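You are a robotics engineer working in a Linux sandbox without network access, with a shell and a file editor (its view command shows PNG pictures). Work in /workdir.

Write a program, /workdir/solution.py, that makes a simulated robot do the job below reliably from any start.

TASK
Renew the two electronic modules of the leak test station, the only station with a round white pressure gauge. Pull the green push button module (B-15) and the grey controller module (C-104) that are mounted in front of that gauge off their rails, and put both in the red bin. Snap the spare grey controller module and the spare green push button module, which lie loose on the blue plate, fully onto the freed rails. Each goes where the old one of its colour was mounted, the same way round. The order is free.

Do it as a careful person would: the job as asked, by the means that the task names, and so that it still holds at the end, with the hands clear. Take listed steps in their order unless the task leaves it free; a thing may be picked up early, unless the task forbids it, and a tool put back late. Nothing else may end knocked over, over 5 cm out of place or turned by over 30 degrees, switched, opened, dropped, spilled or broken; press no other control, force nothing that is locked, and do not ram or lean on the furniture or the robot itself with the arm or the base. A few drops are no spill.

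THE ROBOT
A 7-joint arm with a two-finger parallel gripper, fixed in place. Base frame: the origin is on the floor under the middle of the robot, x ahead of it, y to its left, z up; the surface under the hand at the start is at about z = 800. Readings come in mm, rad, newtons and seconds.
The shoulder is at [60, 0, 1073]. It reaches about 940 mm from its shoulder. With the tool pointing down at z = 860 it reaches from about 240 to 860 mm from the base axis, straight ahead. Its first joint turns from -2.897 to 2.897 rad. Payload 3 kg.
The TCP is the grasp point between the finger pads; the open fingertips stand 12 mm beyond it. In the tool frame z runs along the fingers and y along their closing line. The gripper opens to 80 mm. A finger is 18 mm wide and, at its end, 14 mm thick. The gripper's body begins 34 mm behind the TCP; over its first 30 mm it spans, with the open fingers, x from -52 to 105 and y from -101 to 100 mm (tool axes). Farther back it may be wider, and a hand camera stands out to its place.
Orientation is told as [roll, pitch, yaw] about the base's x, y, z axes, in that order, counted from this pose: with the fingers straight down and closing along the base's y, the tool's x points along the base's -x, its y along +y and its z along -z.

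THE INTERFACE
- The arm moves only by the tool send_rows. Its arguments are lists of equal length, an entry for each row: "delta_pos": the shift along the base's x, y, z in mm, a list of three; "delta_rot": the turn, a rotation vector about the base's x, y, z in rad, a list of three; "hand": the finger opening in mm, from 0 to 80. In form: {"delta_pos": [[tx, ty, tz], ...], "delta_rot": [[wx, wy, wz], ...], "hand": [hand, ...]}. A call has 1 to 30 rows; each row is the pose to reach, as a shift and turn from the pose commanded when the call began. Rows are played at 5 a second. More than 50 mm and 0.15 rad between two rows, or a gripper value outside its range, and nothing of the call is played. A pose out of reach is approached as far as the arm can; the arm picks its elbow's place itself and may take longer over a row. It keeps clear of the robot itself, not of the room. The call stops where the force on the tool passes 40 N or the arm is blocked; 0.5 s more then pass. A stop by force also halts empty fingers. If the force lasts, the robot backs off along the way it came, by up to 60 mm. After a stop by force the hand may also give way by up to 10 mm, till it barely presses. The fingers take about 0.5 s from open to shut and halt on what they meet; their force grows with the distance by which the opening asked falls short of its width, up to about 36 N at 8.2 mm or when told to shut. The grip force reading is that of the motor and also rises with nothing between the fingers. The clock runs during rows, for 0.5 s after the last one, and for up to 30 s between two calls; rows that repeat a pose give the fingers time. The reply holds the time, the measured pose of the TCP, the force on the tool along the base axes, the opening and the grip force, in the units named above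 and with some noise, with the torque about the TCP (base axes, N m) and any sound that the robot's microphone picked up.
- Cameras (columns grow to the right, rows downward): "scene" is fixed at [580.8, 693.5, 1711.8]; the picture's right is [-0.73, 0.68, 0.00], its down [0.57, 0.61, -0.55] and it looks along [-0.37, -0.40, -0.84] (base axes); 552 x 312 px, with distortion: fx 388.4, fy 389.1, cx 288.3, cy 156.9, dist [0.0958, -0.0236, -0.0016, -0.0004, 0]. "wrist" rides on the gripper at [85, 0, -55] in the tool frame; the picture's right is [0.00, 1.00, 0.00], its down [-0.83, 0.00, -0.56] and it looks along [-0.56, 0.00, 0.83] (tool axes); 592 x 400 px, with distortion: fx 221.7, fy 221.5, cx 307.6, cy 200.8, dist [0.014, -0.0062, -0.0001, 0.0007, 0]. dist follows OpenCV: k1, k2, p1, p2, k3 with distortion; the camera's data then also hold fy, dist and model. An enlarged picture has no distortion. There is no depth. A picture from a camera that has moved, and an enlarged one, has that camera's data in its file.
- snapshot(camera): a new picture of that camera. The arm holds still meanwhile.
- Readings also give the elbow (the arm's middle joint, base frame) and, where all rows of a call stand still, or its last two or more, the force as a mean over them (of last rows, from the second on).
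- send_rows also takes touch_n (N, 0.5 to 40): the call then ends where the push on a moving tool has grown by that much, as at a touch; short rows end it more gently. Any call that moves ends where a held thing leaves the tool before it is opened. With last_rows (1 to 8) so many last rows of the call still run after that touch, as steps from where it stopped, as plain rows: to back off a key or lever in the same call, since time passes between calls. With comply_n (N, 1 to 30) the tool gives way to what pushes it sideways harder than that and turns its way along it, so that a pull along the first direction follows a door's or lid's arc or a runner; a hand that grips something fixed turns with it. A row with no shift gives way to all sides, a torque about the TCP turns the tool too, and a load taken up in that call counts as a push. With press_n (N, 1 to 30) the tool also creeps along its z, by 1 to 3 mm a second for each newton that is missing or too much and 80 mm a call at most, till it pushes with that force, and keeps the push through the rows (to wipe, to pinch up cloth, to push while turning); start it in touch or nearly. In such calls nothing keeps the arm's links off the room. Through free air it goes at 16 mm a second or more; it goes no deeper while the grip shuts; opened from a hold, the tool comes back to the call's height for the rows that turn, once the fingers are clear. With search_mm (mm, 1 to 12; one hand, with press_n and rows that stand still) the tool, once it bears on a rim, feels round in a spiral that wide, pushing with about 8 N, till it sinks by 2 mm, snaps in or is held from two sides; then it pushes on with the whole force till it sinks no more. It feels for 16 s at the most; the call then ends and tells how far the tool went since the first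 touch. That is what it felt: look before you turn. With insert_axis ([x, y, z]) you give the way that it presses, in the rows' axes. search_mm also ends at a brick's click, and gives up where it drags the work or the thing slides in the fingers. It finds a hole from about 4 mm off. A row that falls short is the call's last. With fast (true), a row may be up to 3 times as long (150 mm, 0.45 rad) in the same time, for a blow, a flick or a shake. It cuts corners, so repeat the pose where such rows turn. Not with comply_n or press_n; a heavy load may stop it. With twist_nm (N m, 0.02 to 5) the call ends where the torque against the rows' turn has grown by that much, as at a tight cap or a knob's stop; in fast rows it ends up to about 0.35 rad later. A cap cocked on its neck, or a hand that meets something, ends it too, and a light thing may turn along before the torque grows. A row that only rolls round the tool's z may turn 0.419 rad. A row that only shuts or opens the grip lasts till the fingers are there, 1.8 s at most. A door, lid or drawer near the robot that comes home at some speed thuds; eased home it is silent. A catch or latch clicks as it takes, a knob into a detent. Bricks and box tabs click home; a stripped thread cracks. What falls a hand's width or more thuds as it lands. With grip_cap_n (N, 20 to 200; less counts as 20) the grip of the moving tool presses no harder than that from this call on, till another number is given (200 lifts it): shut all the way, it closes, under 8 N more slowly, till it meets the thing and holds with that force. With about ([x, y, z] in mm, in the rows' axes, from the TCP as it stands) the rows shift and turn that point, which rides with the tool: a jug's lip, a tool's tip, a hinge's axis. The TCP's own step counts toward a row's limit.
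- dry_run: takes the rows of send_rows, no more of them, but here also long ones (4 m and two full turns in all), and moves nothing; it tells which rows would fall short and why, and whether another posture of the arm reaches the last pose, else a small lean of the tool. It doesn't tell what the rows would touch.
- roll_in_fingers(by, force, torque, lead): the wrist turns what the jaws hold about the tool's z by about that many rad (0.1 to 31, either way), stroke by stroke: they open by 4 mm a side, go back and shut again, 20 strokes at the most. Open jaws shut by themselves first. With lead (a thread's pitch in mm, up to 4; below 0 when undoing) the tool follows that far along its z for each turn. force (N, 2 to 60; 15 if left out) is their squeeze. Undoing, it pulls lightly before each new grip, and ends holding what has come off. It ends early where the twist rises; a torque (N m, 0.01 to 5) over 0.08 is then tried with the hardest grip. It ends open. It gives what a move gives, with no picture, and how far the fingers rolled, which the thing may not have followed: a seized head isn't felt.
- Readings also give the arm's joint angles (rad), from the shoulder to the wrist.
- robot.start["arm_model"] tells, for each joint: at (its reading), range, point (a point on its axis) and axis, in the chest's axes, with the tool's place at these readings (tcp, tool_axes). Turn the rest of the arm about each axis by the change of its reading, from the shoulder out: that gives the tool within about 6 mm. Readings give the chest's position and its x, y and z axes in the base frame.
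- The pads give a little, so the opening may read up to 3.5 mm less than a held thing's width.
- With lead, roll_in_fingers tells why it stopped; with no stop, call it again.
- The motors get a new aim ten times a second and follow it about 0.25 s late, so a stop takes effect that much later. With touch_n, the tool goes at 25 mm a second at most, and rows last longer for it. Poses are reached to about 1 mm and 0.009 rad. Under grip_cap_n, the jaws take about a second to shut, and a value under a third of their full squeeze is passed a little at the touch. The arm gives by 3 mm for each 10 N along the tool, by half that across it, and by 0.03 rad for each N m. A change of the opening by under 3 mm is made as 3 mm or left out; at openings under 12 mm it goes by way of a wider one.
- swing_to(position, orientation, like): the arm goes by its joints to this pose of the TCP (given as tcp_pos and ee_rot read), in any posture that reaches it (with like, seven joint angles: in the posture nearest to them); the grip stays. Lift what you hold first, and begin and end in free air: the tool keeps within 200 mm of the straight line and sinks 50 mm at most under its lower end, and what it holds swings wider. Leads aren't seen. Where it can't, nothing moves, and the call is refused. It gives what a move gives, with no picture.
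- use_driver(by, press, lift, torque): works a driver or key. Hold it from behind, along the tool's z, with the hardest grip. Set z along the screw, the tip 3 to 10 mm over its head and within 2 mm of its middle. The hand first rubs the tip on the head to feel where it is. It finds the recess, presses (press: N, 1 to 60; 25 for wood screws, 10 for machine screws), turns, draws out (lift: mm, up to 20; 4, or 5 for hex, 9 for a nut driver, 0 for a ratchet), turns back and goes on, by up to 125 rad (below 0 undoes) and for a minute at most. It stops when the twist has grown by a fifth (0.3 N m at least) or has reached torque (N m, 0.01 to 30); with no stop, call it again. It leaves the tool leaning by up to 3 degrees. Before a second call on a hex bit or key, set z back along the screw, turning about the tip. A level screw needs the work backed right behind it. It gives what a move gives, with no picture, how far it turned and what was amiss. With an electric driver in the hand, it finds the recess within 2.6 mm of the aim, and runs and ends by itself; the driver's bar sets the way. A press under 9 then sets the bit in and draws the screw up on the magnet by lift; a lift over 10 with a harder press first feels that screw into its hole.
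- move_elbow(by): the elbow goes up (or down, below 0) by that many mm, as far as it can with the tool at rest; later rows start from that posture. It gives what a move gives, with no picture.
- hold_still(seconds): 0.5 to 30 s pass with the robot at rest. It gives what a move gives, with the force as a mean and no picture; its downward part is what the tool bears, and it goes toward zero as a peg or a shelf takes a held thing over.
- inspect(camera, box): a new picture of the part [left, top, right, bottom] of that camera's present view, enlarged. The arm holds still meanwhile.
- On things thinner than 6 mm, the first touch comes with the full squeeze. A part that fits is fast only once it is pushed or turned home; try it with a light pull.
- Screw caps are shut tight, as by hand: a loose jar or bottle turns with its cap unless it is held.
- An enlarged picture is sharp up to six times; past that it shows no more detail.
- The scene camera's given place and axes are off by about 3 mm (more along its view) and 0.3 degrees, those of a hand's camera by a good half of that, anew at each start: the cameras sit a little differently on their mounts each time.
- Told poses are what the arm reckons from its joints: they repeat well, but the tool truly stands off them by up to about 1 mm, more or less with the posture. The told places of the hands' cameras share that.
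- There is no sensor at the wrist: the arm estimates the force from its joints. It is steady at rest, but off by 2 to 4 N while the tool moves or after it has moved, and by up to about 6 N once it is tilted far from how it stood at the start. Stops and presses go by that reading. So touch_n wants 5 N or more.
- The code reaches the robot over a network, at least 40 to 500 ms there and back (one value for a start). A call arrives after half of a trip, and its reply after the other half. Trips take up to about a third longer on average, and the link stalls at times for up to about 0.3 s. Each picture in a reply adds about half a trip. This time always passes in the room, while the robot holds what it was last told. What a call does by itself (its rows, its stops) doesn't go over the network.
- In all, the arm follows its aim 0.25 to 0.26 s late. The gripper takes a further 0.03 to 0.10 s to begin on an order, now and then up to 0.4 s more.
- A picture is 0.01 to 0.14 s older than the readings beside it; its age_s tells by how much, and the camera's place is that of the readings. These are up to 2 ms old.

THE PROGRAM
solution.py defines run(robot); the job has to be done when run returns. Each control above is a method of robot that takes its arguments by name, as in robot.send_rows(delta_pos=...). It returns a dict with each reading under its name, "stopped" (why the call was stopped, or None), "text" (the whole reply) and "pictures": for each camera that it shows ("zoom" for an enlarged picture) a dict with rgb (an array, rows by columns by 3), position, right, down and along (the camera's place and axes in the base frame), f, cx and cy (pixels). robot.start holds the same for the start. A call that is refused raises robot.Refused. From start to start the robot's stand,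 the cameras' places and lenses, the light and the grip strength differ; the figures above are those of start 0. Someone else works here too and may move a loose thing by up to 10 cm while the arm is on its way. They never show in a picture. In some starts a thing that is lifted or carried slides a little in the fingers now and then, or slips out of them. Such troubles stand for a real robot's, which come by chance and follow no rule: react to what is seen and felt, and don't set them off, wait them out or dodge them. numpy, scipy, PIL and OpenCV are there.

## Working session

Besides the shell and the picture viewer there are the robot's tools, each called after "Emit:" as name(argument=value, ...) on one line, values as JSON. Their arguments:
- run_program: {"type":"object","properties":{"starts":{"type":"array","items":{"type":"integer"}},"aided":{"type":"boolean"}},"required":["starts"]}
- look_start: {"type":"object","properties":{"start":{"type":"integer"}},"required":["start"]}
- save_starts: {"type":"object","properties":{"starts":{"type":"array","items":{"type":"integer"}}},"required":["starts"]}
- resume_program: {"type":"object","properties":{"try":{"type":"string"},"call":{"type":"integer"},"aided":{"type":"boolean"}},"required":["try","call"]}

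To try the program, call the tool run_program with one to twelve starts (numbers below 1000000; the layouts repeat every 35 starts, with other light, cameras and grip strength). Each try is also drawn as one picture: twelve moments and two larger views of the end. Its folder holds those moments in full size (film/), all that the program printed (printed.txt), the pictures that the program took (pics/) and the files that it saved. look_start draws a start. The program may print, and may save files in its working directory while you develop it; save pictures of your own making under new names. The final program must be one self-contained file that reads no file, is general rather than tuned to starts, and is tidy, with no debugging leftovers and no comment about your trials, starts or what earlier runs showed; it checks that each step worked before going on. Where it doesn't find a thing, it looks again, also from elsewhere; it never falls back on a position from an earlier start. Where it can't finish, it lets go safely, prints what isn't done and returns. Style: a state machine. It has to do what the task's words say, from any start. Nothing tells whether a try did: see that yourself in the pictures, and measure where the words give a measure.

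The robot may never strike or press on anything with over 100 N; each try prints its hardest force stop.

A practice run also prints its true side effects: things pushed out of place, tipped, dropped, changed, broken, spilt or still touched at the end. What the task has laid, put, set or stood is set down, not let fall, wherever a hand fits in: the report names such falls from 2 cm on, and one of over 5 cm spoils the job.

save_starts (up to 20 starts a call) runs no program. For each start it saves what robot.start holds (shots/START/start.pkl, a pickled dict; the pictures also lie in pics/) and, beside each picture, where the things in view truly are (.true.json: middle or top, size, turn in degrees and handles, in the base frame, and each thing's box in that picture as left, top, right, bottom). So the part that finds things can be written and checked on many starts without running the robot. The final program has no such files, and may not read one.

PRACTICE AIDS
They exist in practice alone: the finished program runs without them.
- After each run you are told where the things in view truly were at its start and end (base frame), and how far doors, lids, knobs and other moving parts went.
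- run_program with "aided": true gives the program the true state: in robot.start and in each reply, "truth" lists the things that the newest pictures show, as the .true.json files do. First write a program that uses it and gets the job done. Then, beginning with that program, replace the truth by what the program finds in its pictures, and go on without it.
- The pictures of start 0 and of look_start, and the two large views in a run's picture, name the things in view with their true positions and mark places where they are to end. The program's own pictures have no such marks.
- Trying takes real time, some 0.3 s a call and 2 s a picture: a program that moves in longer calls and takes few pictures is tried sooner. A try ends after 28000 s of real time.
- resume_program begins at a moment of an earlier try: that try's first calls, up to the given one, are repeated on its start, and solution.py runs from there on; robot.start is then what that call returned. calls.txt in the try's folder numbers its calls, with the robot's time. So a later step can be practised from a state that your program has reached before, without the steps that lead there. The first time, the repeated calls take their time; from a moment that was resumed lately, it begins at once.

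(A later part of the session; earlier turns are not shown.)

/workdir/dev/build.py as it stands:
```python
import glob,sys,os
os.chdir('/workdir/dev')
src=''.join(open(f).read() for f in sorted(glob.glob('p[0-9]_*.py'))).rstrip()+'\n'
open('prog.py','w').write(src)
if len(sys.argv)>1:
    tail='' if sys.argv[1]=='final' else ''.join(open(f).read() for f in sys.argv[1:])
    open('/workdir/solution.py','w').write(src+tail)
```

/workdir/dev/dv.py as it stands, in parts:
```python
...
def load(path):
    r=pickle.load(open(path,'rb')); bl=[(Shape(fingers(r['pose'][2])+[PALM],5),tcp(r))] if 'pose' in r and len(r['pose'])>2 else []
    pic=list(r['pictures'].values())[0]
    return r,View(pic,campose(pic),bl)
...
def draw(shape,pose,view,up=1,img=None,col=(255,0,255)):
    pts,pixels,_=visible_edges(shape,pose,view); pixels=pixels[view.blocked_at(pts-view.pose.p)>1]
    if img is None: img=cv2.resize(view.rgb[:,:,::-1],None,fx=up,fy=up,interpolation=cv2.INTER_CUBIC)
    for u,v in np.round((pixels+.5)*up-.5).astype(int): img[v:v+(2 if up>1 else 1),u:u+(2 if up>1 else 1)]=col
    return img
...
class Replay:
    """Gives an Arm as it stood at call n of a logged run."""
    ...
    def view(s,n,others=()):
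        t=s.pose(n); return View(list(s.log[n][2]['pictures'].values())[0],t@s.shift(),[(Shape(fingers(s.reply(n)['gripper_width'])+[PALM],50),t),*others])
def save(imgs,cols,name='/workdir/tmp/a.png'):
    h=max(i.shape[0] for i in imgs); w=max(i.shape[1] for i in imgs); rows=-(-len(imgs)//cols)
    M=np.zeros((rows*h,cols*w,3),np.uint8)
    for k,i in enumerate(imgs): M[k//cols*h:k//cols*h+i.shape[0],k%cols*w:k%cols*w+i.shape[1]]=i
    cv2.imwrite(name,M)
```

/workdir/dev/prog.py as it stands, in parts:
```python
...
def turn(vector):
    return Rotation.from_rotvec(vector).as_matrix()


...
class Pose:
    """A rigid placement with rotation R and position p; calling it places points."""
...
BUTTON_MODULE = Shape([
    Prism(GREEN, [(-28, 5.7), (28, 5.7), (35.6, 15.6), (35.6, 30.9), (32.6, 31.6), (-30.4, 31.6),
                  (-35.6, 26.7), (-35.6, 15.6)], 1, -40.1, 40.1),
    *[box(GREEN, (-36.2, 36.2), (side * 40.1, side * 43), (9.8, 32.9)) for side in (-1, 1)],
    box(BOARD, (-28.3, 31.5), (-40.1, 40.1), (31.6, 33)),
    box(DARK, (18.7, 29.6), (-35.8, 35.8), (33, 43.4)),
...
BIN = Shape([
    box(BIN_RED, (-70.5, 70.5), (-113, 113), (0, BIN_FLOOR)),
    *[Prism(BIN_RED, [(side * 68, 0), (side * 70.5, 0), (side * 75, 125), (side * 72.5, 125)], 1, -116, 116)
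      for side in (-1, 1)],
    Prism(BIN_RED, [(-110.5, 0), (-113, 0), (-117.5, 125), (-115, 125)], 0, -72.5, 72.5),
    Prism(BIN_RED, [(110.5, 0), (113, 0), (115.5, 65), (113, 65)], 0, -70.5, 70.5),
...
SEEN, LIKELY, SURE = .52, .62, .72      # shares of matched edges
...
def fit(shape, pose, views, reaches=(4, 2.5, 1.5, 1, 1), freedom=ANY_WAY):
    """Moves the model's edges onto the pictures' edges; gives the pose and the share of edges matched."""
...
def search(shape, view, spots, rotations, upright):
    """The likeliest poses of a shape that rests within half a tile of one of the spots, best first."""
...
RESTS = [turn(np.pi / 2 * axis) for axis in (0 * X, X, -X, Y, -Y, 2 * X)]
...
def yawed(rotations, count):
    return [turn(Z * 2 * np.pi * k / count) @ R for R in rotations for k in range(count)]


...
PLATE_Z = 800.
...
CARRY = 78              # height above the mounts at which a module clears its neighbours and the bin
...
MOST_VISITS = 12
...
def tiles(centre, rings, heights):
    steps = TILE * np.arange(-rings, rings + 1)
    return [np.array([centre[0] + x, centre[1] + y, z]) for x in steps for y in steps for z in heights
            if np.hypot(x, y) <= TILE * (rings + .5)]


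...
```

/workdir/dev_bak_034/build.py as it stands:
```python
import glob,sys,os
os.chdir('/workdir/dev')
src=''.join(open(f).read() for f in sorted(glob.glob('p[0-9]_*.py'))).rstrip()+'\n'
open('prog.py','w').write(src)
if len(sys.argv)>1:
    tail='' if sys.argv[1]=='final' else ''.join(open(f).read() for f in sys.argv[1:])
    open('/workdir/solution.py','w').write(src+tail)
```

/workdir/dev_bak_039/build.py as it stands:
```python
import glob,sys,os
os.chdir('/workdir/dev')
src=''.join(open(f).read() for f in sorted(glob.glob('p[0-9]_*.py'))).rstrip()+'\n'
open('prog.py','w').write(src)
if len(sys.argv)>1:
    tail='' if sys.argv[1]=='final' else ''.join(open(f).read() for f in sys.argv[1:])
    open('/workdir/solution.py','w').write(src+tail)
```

```bash
cd /workdir; python3 - <<'E'
import pickle,glob,numpy as np
for f in sorted(glob.glob('shots/*/start.pkl'),key=lambda f:int(f.split('/')[1])):
    s=pickle.load(open(f,'rb'))
    j=np.array(s['joint angles'])
    if f.split('/')[1] in('174','170') or abs(j[2])>.3 or abs(j[0])>1.7: print(f.split('/')[1],s['tcp_pos'],s['ee_rot'],j)
print(len(glob.glob('shots/*/start.pkl')))
print([ (m['range']) for m in s['arm_model']['joints']] if 'joints' in s['arm_model'] else s['arm_model'].keys())
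E
cd dev; python3 build.py x_log.py
```

```text
7 [-115.3, 470.7, 1145.5] [-0.002, 0.0, 0.0] [ 1.463 -0.199  0.431  2.08   0.087  1.246  1.857]
9 [31.4, 468.6, 1179.2] [0.0, 0.002, 0.0] [ 0.862 -0.379  0.658  2.098  0.236  1.354  1.435]
13 [-160.8, 457.8, 1221.0] [0.002, 0.0, 0.002] [ 1.738 -0.175  0.257  1.876  0.044  1.433  1.983]
17 [-86.6, 419.4, 1178.5] [0.0, 0.0, 0.002] [ 1.48  -0.396  0.361  2.178  0.141  1.339  1.784]
27 [477.8, -234.9, 1139.3] [0.0, 0.0, -0.002] [ 0.293 -0.34  -0.719  2.161 -0.234  1.25  -0.319]
28 [70.0, 489.6, 1174.7] [0.002, 0.0, -0.002] [ 1.096 -0.251  0.408  2.054  0.103  1.318  1.47 ]
29 [-36.7, 399.0, 1160.3] [0.0, 0.0, 0.0] [ 1.286 -0.524  0.431  2.309  0.218  1.321  1.611]
33 [-13.4, 482.8, 1150.1] [0.0, 0.0, 0.0] [ 0.848 -0.328  0.777  2.11   0.239  1.278  1.527]
36 [-8.4, 384.2, 1245.0] [0.0, -0.002, 0.002] [ 1.19  -0.579  0.403  2.133  0.215  1.55   1.527]
38 [-73.3, 435.1, 1210.2] [0.0, -0.002, 0.002] [ 1.342 -0.374  0.44   2.065  0.157  1.421  1.728]
170 [454.1, 272.8, 1245.9] [0.0, 0.0, 0.0] [ 0.576 -0.25   0.026  1.895  0.007  1.494  0.6  ]
174 [-53.7, 528.5, 1171.7] [0.002, 0.0, 0.002] [ 0.293 -0.384  1.302  1.878  0.377  1.384  1.499]
42
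dict_keys(['at', 'range', 'point', 'axis', 'slides', 'tcp', 'tool_axes'])
```

Emit:
run_program(starts=[174], aided=true)

```text
start 174: the program ran to its end; ended at 46 s after 28 calls; force stops 0; side effects: none; picture: runs/045_start174/film.png
truly, at the start (base frame, mm): push button module middle [377.0, 601.0, 901.0], turned -45.0 degrees; reject bin middle [392.0, 209.0, 862.0], turned -135.0 degrees; controller module middle [294.0, 649.0, 917.0], turned -45.0 degrees; spare run switch middle [163.0, 467.0, 887.0], turned to 0.0 degrees (shut 0.0, open 70.0); controller module middle [153.0, 479.0, 841.0], turned -45.0 degrees; leak test data plug middle [233.0, 655.0, 917.0], turned -45.0 degrees; leak test run switch middle [304.0, 638.0, 963.0], turned to 70.0 degrees (shut 0.0, open 70.0); leak test data cable middle [215.0, 617.0, 847.0]
truly, at the end (base frame, mm): push button module middle [377.0, 601.0, 901.0], turned -45.0 degrees; reject bin middle [392.0, 209.0, 862.0], turned -135.0 degrees; controller module middle [294.0, 649.0, 917.0], turned -45.0 degrees; spare run switch middle [163.0, 467.0, 887.0], turned to 0.0 degrees (shut 0.0, open 70.0); controller module middle [153.0, 479.0, 841.0], turned -45.0 degrees; leak test data plug middle [233.0, 655.0, 917.0], turned -45.0 degrees; leak test run switch middle [304.0, 638.0, 963.0], turned to 70.0 degrees (shut 0.0, open 70.0); leak test data cable middle [215.0, 617.0, 847.0]
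truly, parts that move: spare run switch turns from 0 (shut) to 70 (open) degrees: 0 at the start, 0 to 0 on the way, 0 at the end; leak test run switch turns from 0 (shut) to 70 (open) degrees: 70 at the start, 70 to 70 on the way, 70 at the end
Giving up: the old push button module was not found in front of the gauge.
Not done: the old push button module is not in the bin.
Not done: the spare push button module is not on its rail.
Not done: the old controller module is not in the bin.
Not done: the spare controller module is not on its rail.
```

```bash
cd /workdir; python3 - <<'E'
import pickle,numpy as np
log=pickle.load(open('runs/045_start174/log.pkl','rb'))
for n,(name,kw,r) in enumerate(log[:9]):
    if name in('send_rows','swing_to','move_elbow'):
        print(n,name,len(kw.get('hand',[])),np.round(kw['delta_pos'][-1]) if 'delta_pos' in kw else kw,np.round(kw['delta_rot'][-1],2) if 'delta_pos' in kw else '','->',r['tcp_pos'],r['joint angles'],r['stopped'], r['text'].split('\n')[0][:200])
print(log[2][2]['text'][-500:])
print(log[0][2]['arm_model']['range'])
E
head -12 runs/045_start174/trace.txt | cut -c1-260
```

```text
1 send_rows 1 [0. 0. 0.] [0. 0. 0.] -> [-53.5, 528.5, 1171.7] [0.293, -0.384, 1.302, 1.878, 0.377, 1.384, 1.499] None time_s: 0.8
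2 send_rows 3 [ 0.  0. 51.] [ 0.  0. -0.] -> [-53.5, 528.6, 1181.8] [0.293, -0.382, 1.293, 1.854, 0.372, 1.408, 1.503] None time_s: 1.6
6 send_rows 1 [0. 0. 0.] [0. 0. 0.] -> [-53.4, 528.5, 1181.6] [0.293, -0.382, 1.295, 1.854, 0.372, 1.408, 1.503] None time_s: 5.6
7 send_rows 2 [ 0.  0. 41.] [-0. -0. -0.] -> [-53.4, 528.5, 1181.6] [0.293, -0.382, 1.295, 1.854, 0.372, 1.408, 1.503] None time_s: 6.4
e_rot: [0.002, 0.0, 0.002]
wrist_force: [1.8, -0.7, -0.6]
torque: [0.0, 0.32, -0.21]
gripper_width: 80.0
gripper_force: 0.0
joint angles: [0.293, -0.382, 1.293, 1.854, 0.372, 1.408, 1.503]
elbow: [-56.1, 48.2, 1375.0]
out of reach, approached as far as the arm can: row 1 (row 1: the arm would meet the robot's body; short by 16.0 mm and 0.0 rad)
joints allow a turn about the tool's z of: [0.0, 0.0]
chest position: [-0.2, 0.2, 1073.0]
chest axes: [[1.0, 0.0, 0.0], [0.0, 1.0, 0.0], [0.0, 0.0, 1.0]]
[[-2.86234, 2.86234], [-1.72788, 1.72788], [-2.86234, 2.86234], [0.10472, 3.03687], [-2.86234, 2.86234], [-0.57596, 3.12414], [-3.64774, 2.07694]]
#0 0 find_station None
  #5 find_gauge [ 432.5  785.5 1032.9] cam [ 84.8  -0.1 -55.4] 3s
  #9 confirm [380.7 603.3 874.6][ 0.   0.  44.8] q0.40 0s
  #10 confirm [367.8 602.2 882.3][ 0.   0.  44.6] q0.42 0s
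  #11 confirm [432.7 605.5 844.8][ 0.   0.  34.9] q0.24 0s
  #12 confirm [353.1 593.1 908.1][  0.    0.  120.1] q0.22 0s
  #16 confirm [380.6 603.4 874.7][ 0.   0.  44.8] q0.40 0s
  #17 confirm [366.5 602.2 883.2][ 0.   0.  44.1] q0.40 0s
  #18 confirm [433.4 605.6 844.5][ 0.   0.  34.9] q0.24 0s
  #19 confirm [353.1 593.  908.1][  0.    0.  119.8] q0.22 0s
  #23 confirm [384.2 603.7 872.5][ 0.   0.  44.5] q0.39 0s
  #24 confirm [366.7 602.2 883. ][ 0.   0.  44.3] q0.41 0s
```

Emit:
save_starts(starts=[1000,1001,1002,1003,1004,1005,1006,1007,1008,1009,1010,1011,1012,1013,1014,1015,1016,1017,1018,1019])

```text
shots/1000: start.pkl, pics/000_scene.true.json, pics/000_wrist.true.json
shots/1001: start.pkl, pics/000_scene.true.json, pics/000_wrist.true.json
shots/1002: start.pkl, pics/000_scene.true.json, pics/000_wrist.true.json
shots/1003: start.pkl, pics/000_scene.true.json, pics/000_wrist.true.json
shots/1004: start.pkl, pics/000_scene.true.json, pics/000_wrist.true.json
shots/1005: start.pkl, pics/000_scene.true.json, pics/000_wrist.true.json
shots/1006: start.pkl, pics/000_scene.true.json, pics/000_wrist.true.json
shots/1007: start.pkl, pics/000_scene.true.json, pics/000_wrist.true.json
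shots/1008: start.pkl, pics/000_scene.true.json, pics/000_wrist.true.json
shots/1009: start.pkl, pics/000_scene.true.json, pics/000_wrist.true.json
shots/1010: start.pkl, pics/000_scene.true.json, pics/000_wrist.true.json
shots/1011: start.pkl, pics/000_scene.true.json, pics/000_wrist.true.json
shots/1012: start.pkl, pics/000_scene.true.json, pics/000_wrist.true.json
shots/1013: start.pkl, pics/000_scene.true.json, pics/000_wrist.true.json
shots/1014: start.pkl, pics/000_scene.true.json, pics/000_wrist.true.json
shots/1015: start.pkl, pics/000_scene.true.json, pics/000_wrist.true.json
shots/1016: start.pkl, pics/000_scene.true.json, pics/000_wrist.true.json
shots/1017: start.pkl, pics/000_scene.true.json, pics/000_wrist.true.json
shots/1018: start.pkl, pics/000_scene.true.json, pics/000_wrist.true.json
shots/1019: start.pkl, pics/000_scene.true.json, pics/000_wrist.true.json
```

Emit:
save_starts(starts=[1020,1021,1022,1023,1024,1025,1026,1027,1028,1029,1030,1031,1032,1033,1034,1035,1036,1037,1038,1039])

```text
shots/1020: start.pkl, pics/000_scene.true.json, pics/000_wrist.true.json
shots/1021: start.pkl, pics/000_scene.true.json, pics/000_wrist.true.json
shots/1022: start.pkl, pics/000_scene.true.json, pics/000_wrist.true.json
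shots/1023: start.pkl, pics/000_scene.true.json, pics/000_wrist.true.json
shots/1024: start.pkl, pics/000_scene.true.json, pics/000_wrist.true.json
shots/1025: start.pkl, pics/000_scene.true.json, pics/000_wrist.true.json
shots/1026: start.pkl, pics/000_scene.true.json, pics/000_wrist.true.json
shots/1027: start.pkl, pics/000_scene.true.json, pics/000_wrist.true.json
shots/1028: start.pkl, pics/000_scene.true.json, pics/000_wrist.true.json
shots/1029: start.pkl, pics/000_scene.true.json, pics/000_wrist.true.json
shots/1030: start.pkl, pics/000_scene.true.json, pics/000_wrist.true.json
shots/1031: start.pkl, pics/000_scene.true.json, pics/000_wrist.true.json
shots/1032: start.pkl, pics/000_scene.true.json, pics/000_wrist.true.json
shots/1033: start.pkl, pics/000_scene.true.json, pics/000_wrist.true.json
shots/1034: start.pkl, pics/000_scene.true.json, pics/000_wrist.true.json
shots/1035: start.pkl, pics/000_scene.true.json, pics/000_wrist.true.json
shots/1036: start.pkl, pics/000_scene.true.json, pics/000_wrist.true.json
shots/1037: start.pkl, pics/000_scene.true.json, pics/000_wrist.true.json
shots/1038: start.pkl, pics/000_scene.true.json, pics/000_wrist.true.json
shots/1039: start.pkl, pics/000_scene.true.json, pics/000_wrist.true.json
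```

```bash
cd /workdir; python3 - <<'E'
import pickle,glob,numpy as np
for f in sorted(glob.glob('shots/1???/start.pkl')):
    s=pickle.load(open(f,'rb'))
    j=np.array(s['joint angles'])
    if abs(j[2])>.6 or abs(j[0])>1.8: print(f.split('/')[1],s['tcp_pos'],j,s['elbow'])
E
```

```text
1011 [-28.6, 484.9, 1192.4] [ 0.881 -0.316  0.759  1.997  0.213  1.381  1.571] [-10.0, 4.0, 1392.1]
1024 [7.6, 520.3, 1220.3] [ 0.777 -0.183  0.815  1.824  0.134  1.445  1.566] [16.0, 40.9, 1393.9]
```

Emit:
run_program(starts=[170], aided=true)

```text
start 170: the program ran to its end; ended at 398 s after 84 calls; force stops 0; side effects: none; picture: runs/048_start170/film.png
truly, at the start (base frame, mm): leak test button rail middle [380.0, 603.0, 878.0], turned -45.0 degrees; push button module middle [377.0, 601.0, 901.0], turned -45.0 degrees; reject bin middle [392.0, 209.0, 862.0], turned -135.0 degrees; leak test controller rail middle [299.0, 653.0, 878.0], turned -45.0 degrees; controller module middle [295.0, 649.0, 917.0], turned -45.0 degrees; gauging run switch middle [549.0, 449.0, 963.0], turned to 70.0 degrees (shut 0.0, open 70.0); gauging start button middle [585.0, 414.0, 920.0], slid to -0.0 (shut 0.0, open 3.0); gauging stop button middle [601.0, 397.0, 920.0], slid to -0.0 (shut 0.0, open 3.0); gauging data plug middle [478.0, 467.0, 917.0], turned -45.0 degrees; controller module middle [539.0, 461.0, 917.0], turned -45.0 degrees; light sensor stand middle [700.0, 349.0, 1021.0], turned -45.0 degrees; push button module middle [607.0, 403.0, 901.0], turned -45.0 degrees; gauging data cable middle [418.0, 425.0, 855.0]
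truly, at the end (base frame, mm): leak test button rail middle [380.0, 603.0, 878.0], turned -45.0 degrees; push button module middle [368.0, 196.0, 847.0], turned 61.0 degrees; reject bin middle [391.0, 208.0, 862.0], turned -134.0 degrees; leak test controller rail middle [299.0, 653.0, 878.0], turned -45.0 degrees; controller module middle [295.0, 649.0, 917.0], turned -45.0 degrees; spare run switch middle [163.0, 467.0, 887.0], turned to 0.0 degrees (shut 0.0, open 70.0); spare start button middle [232.0, 392.0, 843.0], slid to -0.0 (shut 0.0, open 3.0); spare stop button middle [248.0, 375.0, 843.0], slid to -0.0 (shut 0.0, open 3.0); leak test run switch middle [304.0, 637.0, 963.0], turned to 70.0 degrees (shut 0.0, open 70.0); controller module middle [153.0, 479.0, 841.0], turned -45.0 degrees; push button module middle [254.0, 381.0, 825.0], turned -45.0 degrees; leak test start button middle [349.0, 186.0, 870.0], slid to -0.0 (shut 0.0, open 3.0); gauging data plug middle [478.0, 467.0, 917.0], turned -45.0 degrees; leak test stop button middle [349.0, 186.0, 847.0], slid to -0.0 (shut 0.0, open 3.0); leak test data plug middle [233.0, 655.0, 917.0], turned -45.0 degrees; gauging data cable middle [418.0, 425.0, 855.0]
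truly, parts that move: gauging run switch turns from 0 (shut) to 70 (open) degrees: 70 at the start, 70 to 70 on the way, 70 at the end; gauging start button slides from 0 (shut) to 3 (open) mm: -0 at the start, -0 to -0 on the way, -0 at the end; gauging stop button slides from 0 (shut) to 3 (open) mm: -0 at the start, -0 to -0 on the way, -0 at the end; leak test run switch turns from 0 (shut) to 70 (open) degrees: 70 at the start, 70 to 70 on the way, 70 at the end; leak test start button slides from 0 (shut) to 3 (open) mm: -0 at the start, -0 to -0 on the way, -0 at the end; leak test stop button slides from 0 (shut) to 3 (open) mm: -0 at the start, -0 to -0 on the way, -0 at the end; pressure knob turns from 0 (shut) to 270 (open) degrees: 225 at the start, 225 to 225 on the way, 225 at the end; spare run switch turns from 0 (shut) to 70 (open) degrees: 0 at the start, 0 to 0 on the way, 0 at the end
The old push button module slipped out of the fingers.
The old push button module slipped out of the fingers.
Giving up: the old push button module was not found again.
Not done: the old push button module is not in the bin.
Not done: the spare push button module is not on its rail.
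Not done: the old controller module is not in the bin.
Not done: the spare controller module is not on its rail.
```

```bash
cd /workdir; sed -n '/lift po/,$p' runs/048_start170/trace.txt | sed 's/  */ /g' | cut -c1-150 | grep -v "confirm.* q0.[6-9]" | head -40; python3 - <<'E'
from PIL import Image
import glob, json
fs=sorted(glob.glob('runs/048_start170/pics/*.png'))[-8:]
W,H=420,285
im=Image.new('RGB',(4*W,2*H))
for i,f in enumerate(fs):
    a=Image.open(f).convert('RGB'); a.thumbnail((W,H)); im.paste(a,((i%4)*W,(i//4)*H))
im.save('tmp/a.png')
E
```

```text
#27 92.9 lift po
 #28 see_load True [-0. -9.2 27.4][ 0.3 0.2 -0. ] 0s
 #29 96.1 [383.7 593.5 919.7] F [-0.8 -0.2 -0.8] w 70.6 {} ['heard: pop'] 
#29 96.1 bin_old po
 #30 97.8 [361.7 570.9 981.6] F [-0.2 -0.5 -1. ] w 60.0 {} stopped in row 5: the held thing left the tool; th [] 
 !! Dropped()
#30 97.8 find_lost po
 #43 examine [662.5 106.8 914.9] -> [669.1 106.9 903.2] up[ 1 0 10] x[10 2 1] 37s
#43 147.8 choose_task po
 #44 plan_grasp po mounting 0s
#44 147.8 approach po
 #46 elbow 0.463 0.463
#49 186.0 grip po
#55 196.8 lift po
 #56 see_load True [ -0.3 -10.2 27.6][ 0.3 -4.5 0.1] 9s
#57 208.6 bin_old po
 #59 choose_release [-17.7 40. 48.3][ 0. 18.9 -0. ] 3s
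 #60 218.0 [348.4 254.1 998.6] F [ 0.2 -1.3 0.8] w 60.0 {} stopped in row 18: the held thing left the tool; t [] 
 !! Dropped()
#60 218.0 find_lost po
 #73 examine [ 411.4 -172.8 834.2] -> None 60s
 !! Stuck('the old push button module was not found again')
#79 358.6 finish po
 #84 elbow 0.48 0.23
```

View /workdir/tmp/a.png

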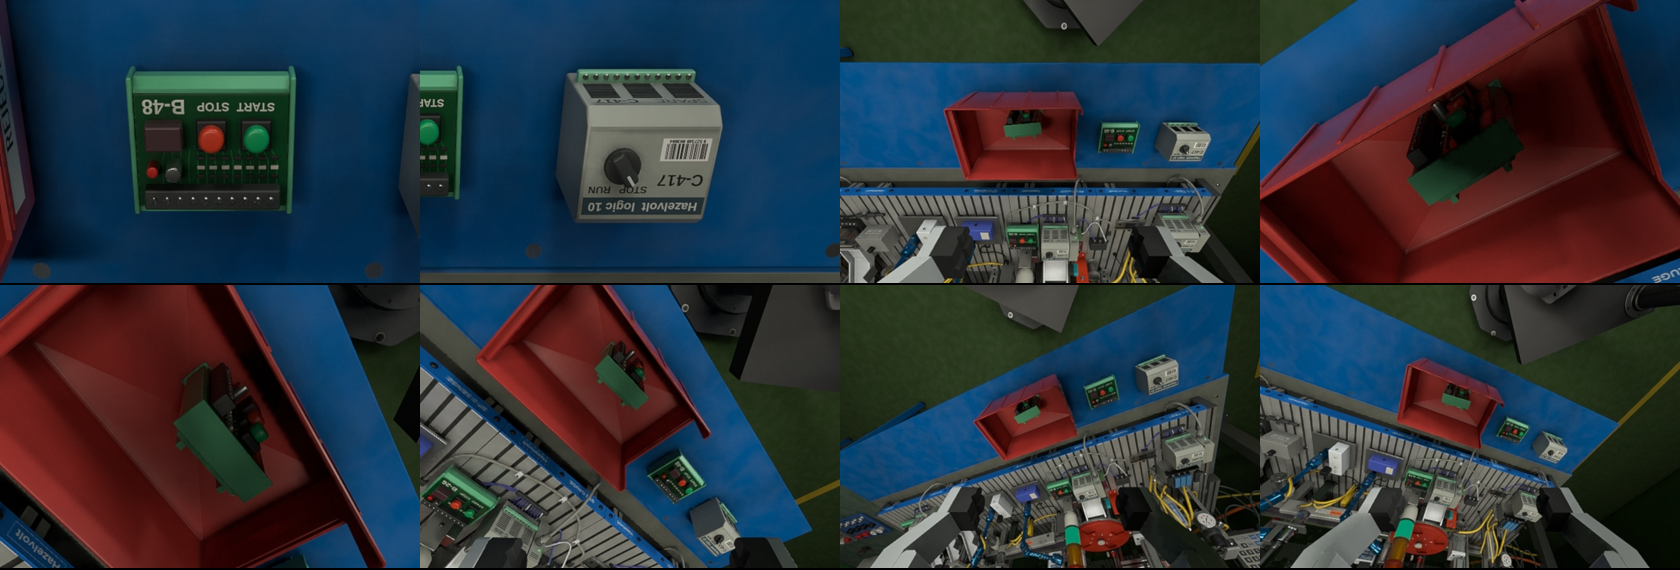

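```bash
cd /workdir/dev; cat > t43.py <<'E'
from dv import *
R=Replay('048_start170')
st=pickle.load(open('/workdir/runs/048_start170/states.pkl','rb'))
d=st[79,'finish']; binp=Pose(*d['bin']); bench=Pose(*d['bench'])
ns=[n for n in range(66,74) if R.log[n][0]=='inspect']; print(ns)
views=[R.view(n,[(BIN,binp)]) for n in ns[-2:]]
shape=BUTTON_MODULE
middle=bench(np.array([411.4,-172.8,834.2])-[681,154,876])
spots=tiles(middle,0,[PLATE_Z])
leaning=[turn(a*ax)@Q for Q in RESTS for ax in (X,Y) for a in (-.6,.6)]
imgs=[]
for rot in (yawed(RESTS,20),):
    starts=[p for v in views for p in search(shape,v,spots,rot,upright=False)[:8]]
    poses=[fit(shape,s,views,(10,7,5,3,2,1.5,1.3,1.3))[0] for s in starts]
    qs=[[fit(shape,p,[v],(2,1.3,1.3))[1] for v in views] for p in poses]
    for k in np.argsort(-np.mean(qs,1))[:6]: print(k,np.round(qs[k],2),poses[k](shape.middle).round(0),poses[k].R[2].round(1))
    best=poses[np.argmax(np.mean(qs,1))]
    imgs+=[draw(shape,best,v) for v in views]
save([np.uint8(255*(i/255)**.6) for i in imgs],2)
E
python3 t43.py
```

```text
[66, 67, 69, 71, 73]
8 [0.57 0.66] [368. 195. 847.] [ 0.  1. -0.]
0 [0.57 0.66] [368. 195. 847.] [ 0.  1. -0.]
11 [0.3  0.51] [368. 205. 842.] [ 0.1 -1.  -0.1]
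14 [0.26 0.39] [370. 221. 835.] [0.2 1.  0.2]
10 [0.16 0.36] [360. 222. 811.] [-1.  -0.1 -0.2]
3 [0.27 0.21] [390. 192. 829.] [-0.1 -1.  -0.1]
```

View /workdir/tmp/a.png

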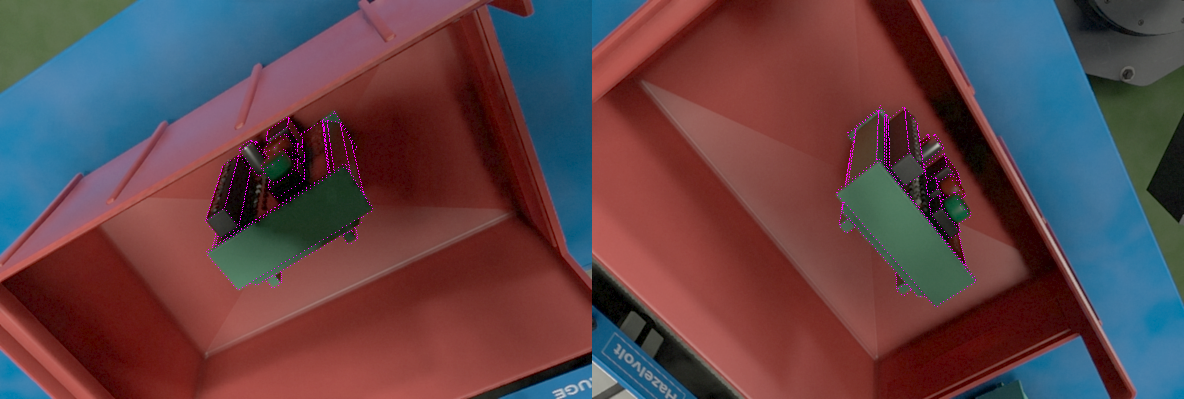

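```bash
cd /workdir
python3 - <<'E'
from PIL import Image
import glob, json, numpy as np
fs=sorted(glob.glob('runs/043_start170/pics/*zoom.png'))
c=np.sqrt(.5)
def b(p): return [int(round(v)) for v in (c*(p[0]+p[1]),c*(p[1]-p[0])-50,p[2])]
print(' '.join('%s%s'%(f[-12:-9],str(b(json.load(open(f[:-3]+'json'))['position'])).replace(' ','')) for f in fs[24:]))
E
```

```text
084[295,54,1291] 085[296,54,1291] 087[408,82,1262] 090[429,123,1122] 092[470,-39,1122] 095[671,116,1087] 097[669,115,1042] 105[670,115,998] 111[348,-195,1089] 112[348,-195,1089] 122[399,-219,1131] 123[399,-219,1131] 127[451,95,1012] 129[451,95,965] 137[450,95,920] 140[670,116,1074] 145[669,115,1006] 154[669,116,997] 160[669,116,1087] 166[476,73,996] 168[476,73,952] 175[475,73,906] 180[379,173,937] 192[439,78,973] 194[440,79,928] 201[440,79,883] 204[692,13,1038] 208[440,85,922] 218[440,80,974] 220[441,79,929] 228[441,78,882] 231[691,13,1036] 234[439,85,922] 245[439,79,974] 247[439,79,928] 254[441,79,883] 258[692,14,1037] 261[439,88,925] 272[440,78,974] 274[442,79,928] 281[440,78,883] 285[692,12,1038] 288[440,77,913] 299[440,79,979] 301[443,79,929] 308[443,78,883] 311[692,12,1037] 315[438,87,923] 325[440,80,973] 327[440,80,928] 335[441,80,882] 338[692,13,1037] 341[440,78,912] 352[440,79,973] 354[441,79,929] 361[441,79,883] 365[690,14,1038] 369[439,80,913] 379[440,80,979] 381[446,77,928] 389[447,78,884] 392[692,13,1038] 395[440,88,924] 405[440,79,973] 407[441,78,928] 414[441,79,882] 418[692,13,1037] 421[439,87,923] 431[440,80,973] 433[441,79,929] 440[441,80,883] 448[296,55,1292] 450[253,173,1262] 452[338,228,1122] 454[379,68,1121]
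```

```bash
cd /workdir; wc -l dev/p*.py; md5sum final_039.py final_043.py solution.py
```

```text
   164 dev/p1_geometry.py
    86 dev/p2_models.py
   261 dev/p3_vision.py
   221 dev/p4_arm.py
   176 dev/p5_plan.py
   577 dev/p6_job.py
  1485 dev/prog.py
  2970 total
e88459a79a094a061d553fc0432d88c2  final_039.py
409ebed9a822abb831b630530124d258  final_043.py
adb6317ae69fbac10e9198010c53cac3  solution.py
```

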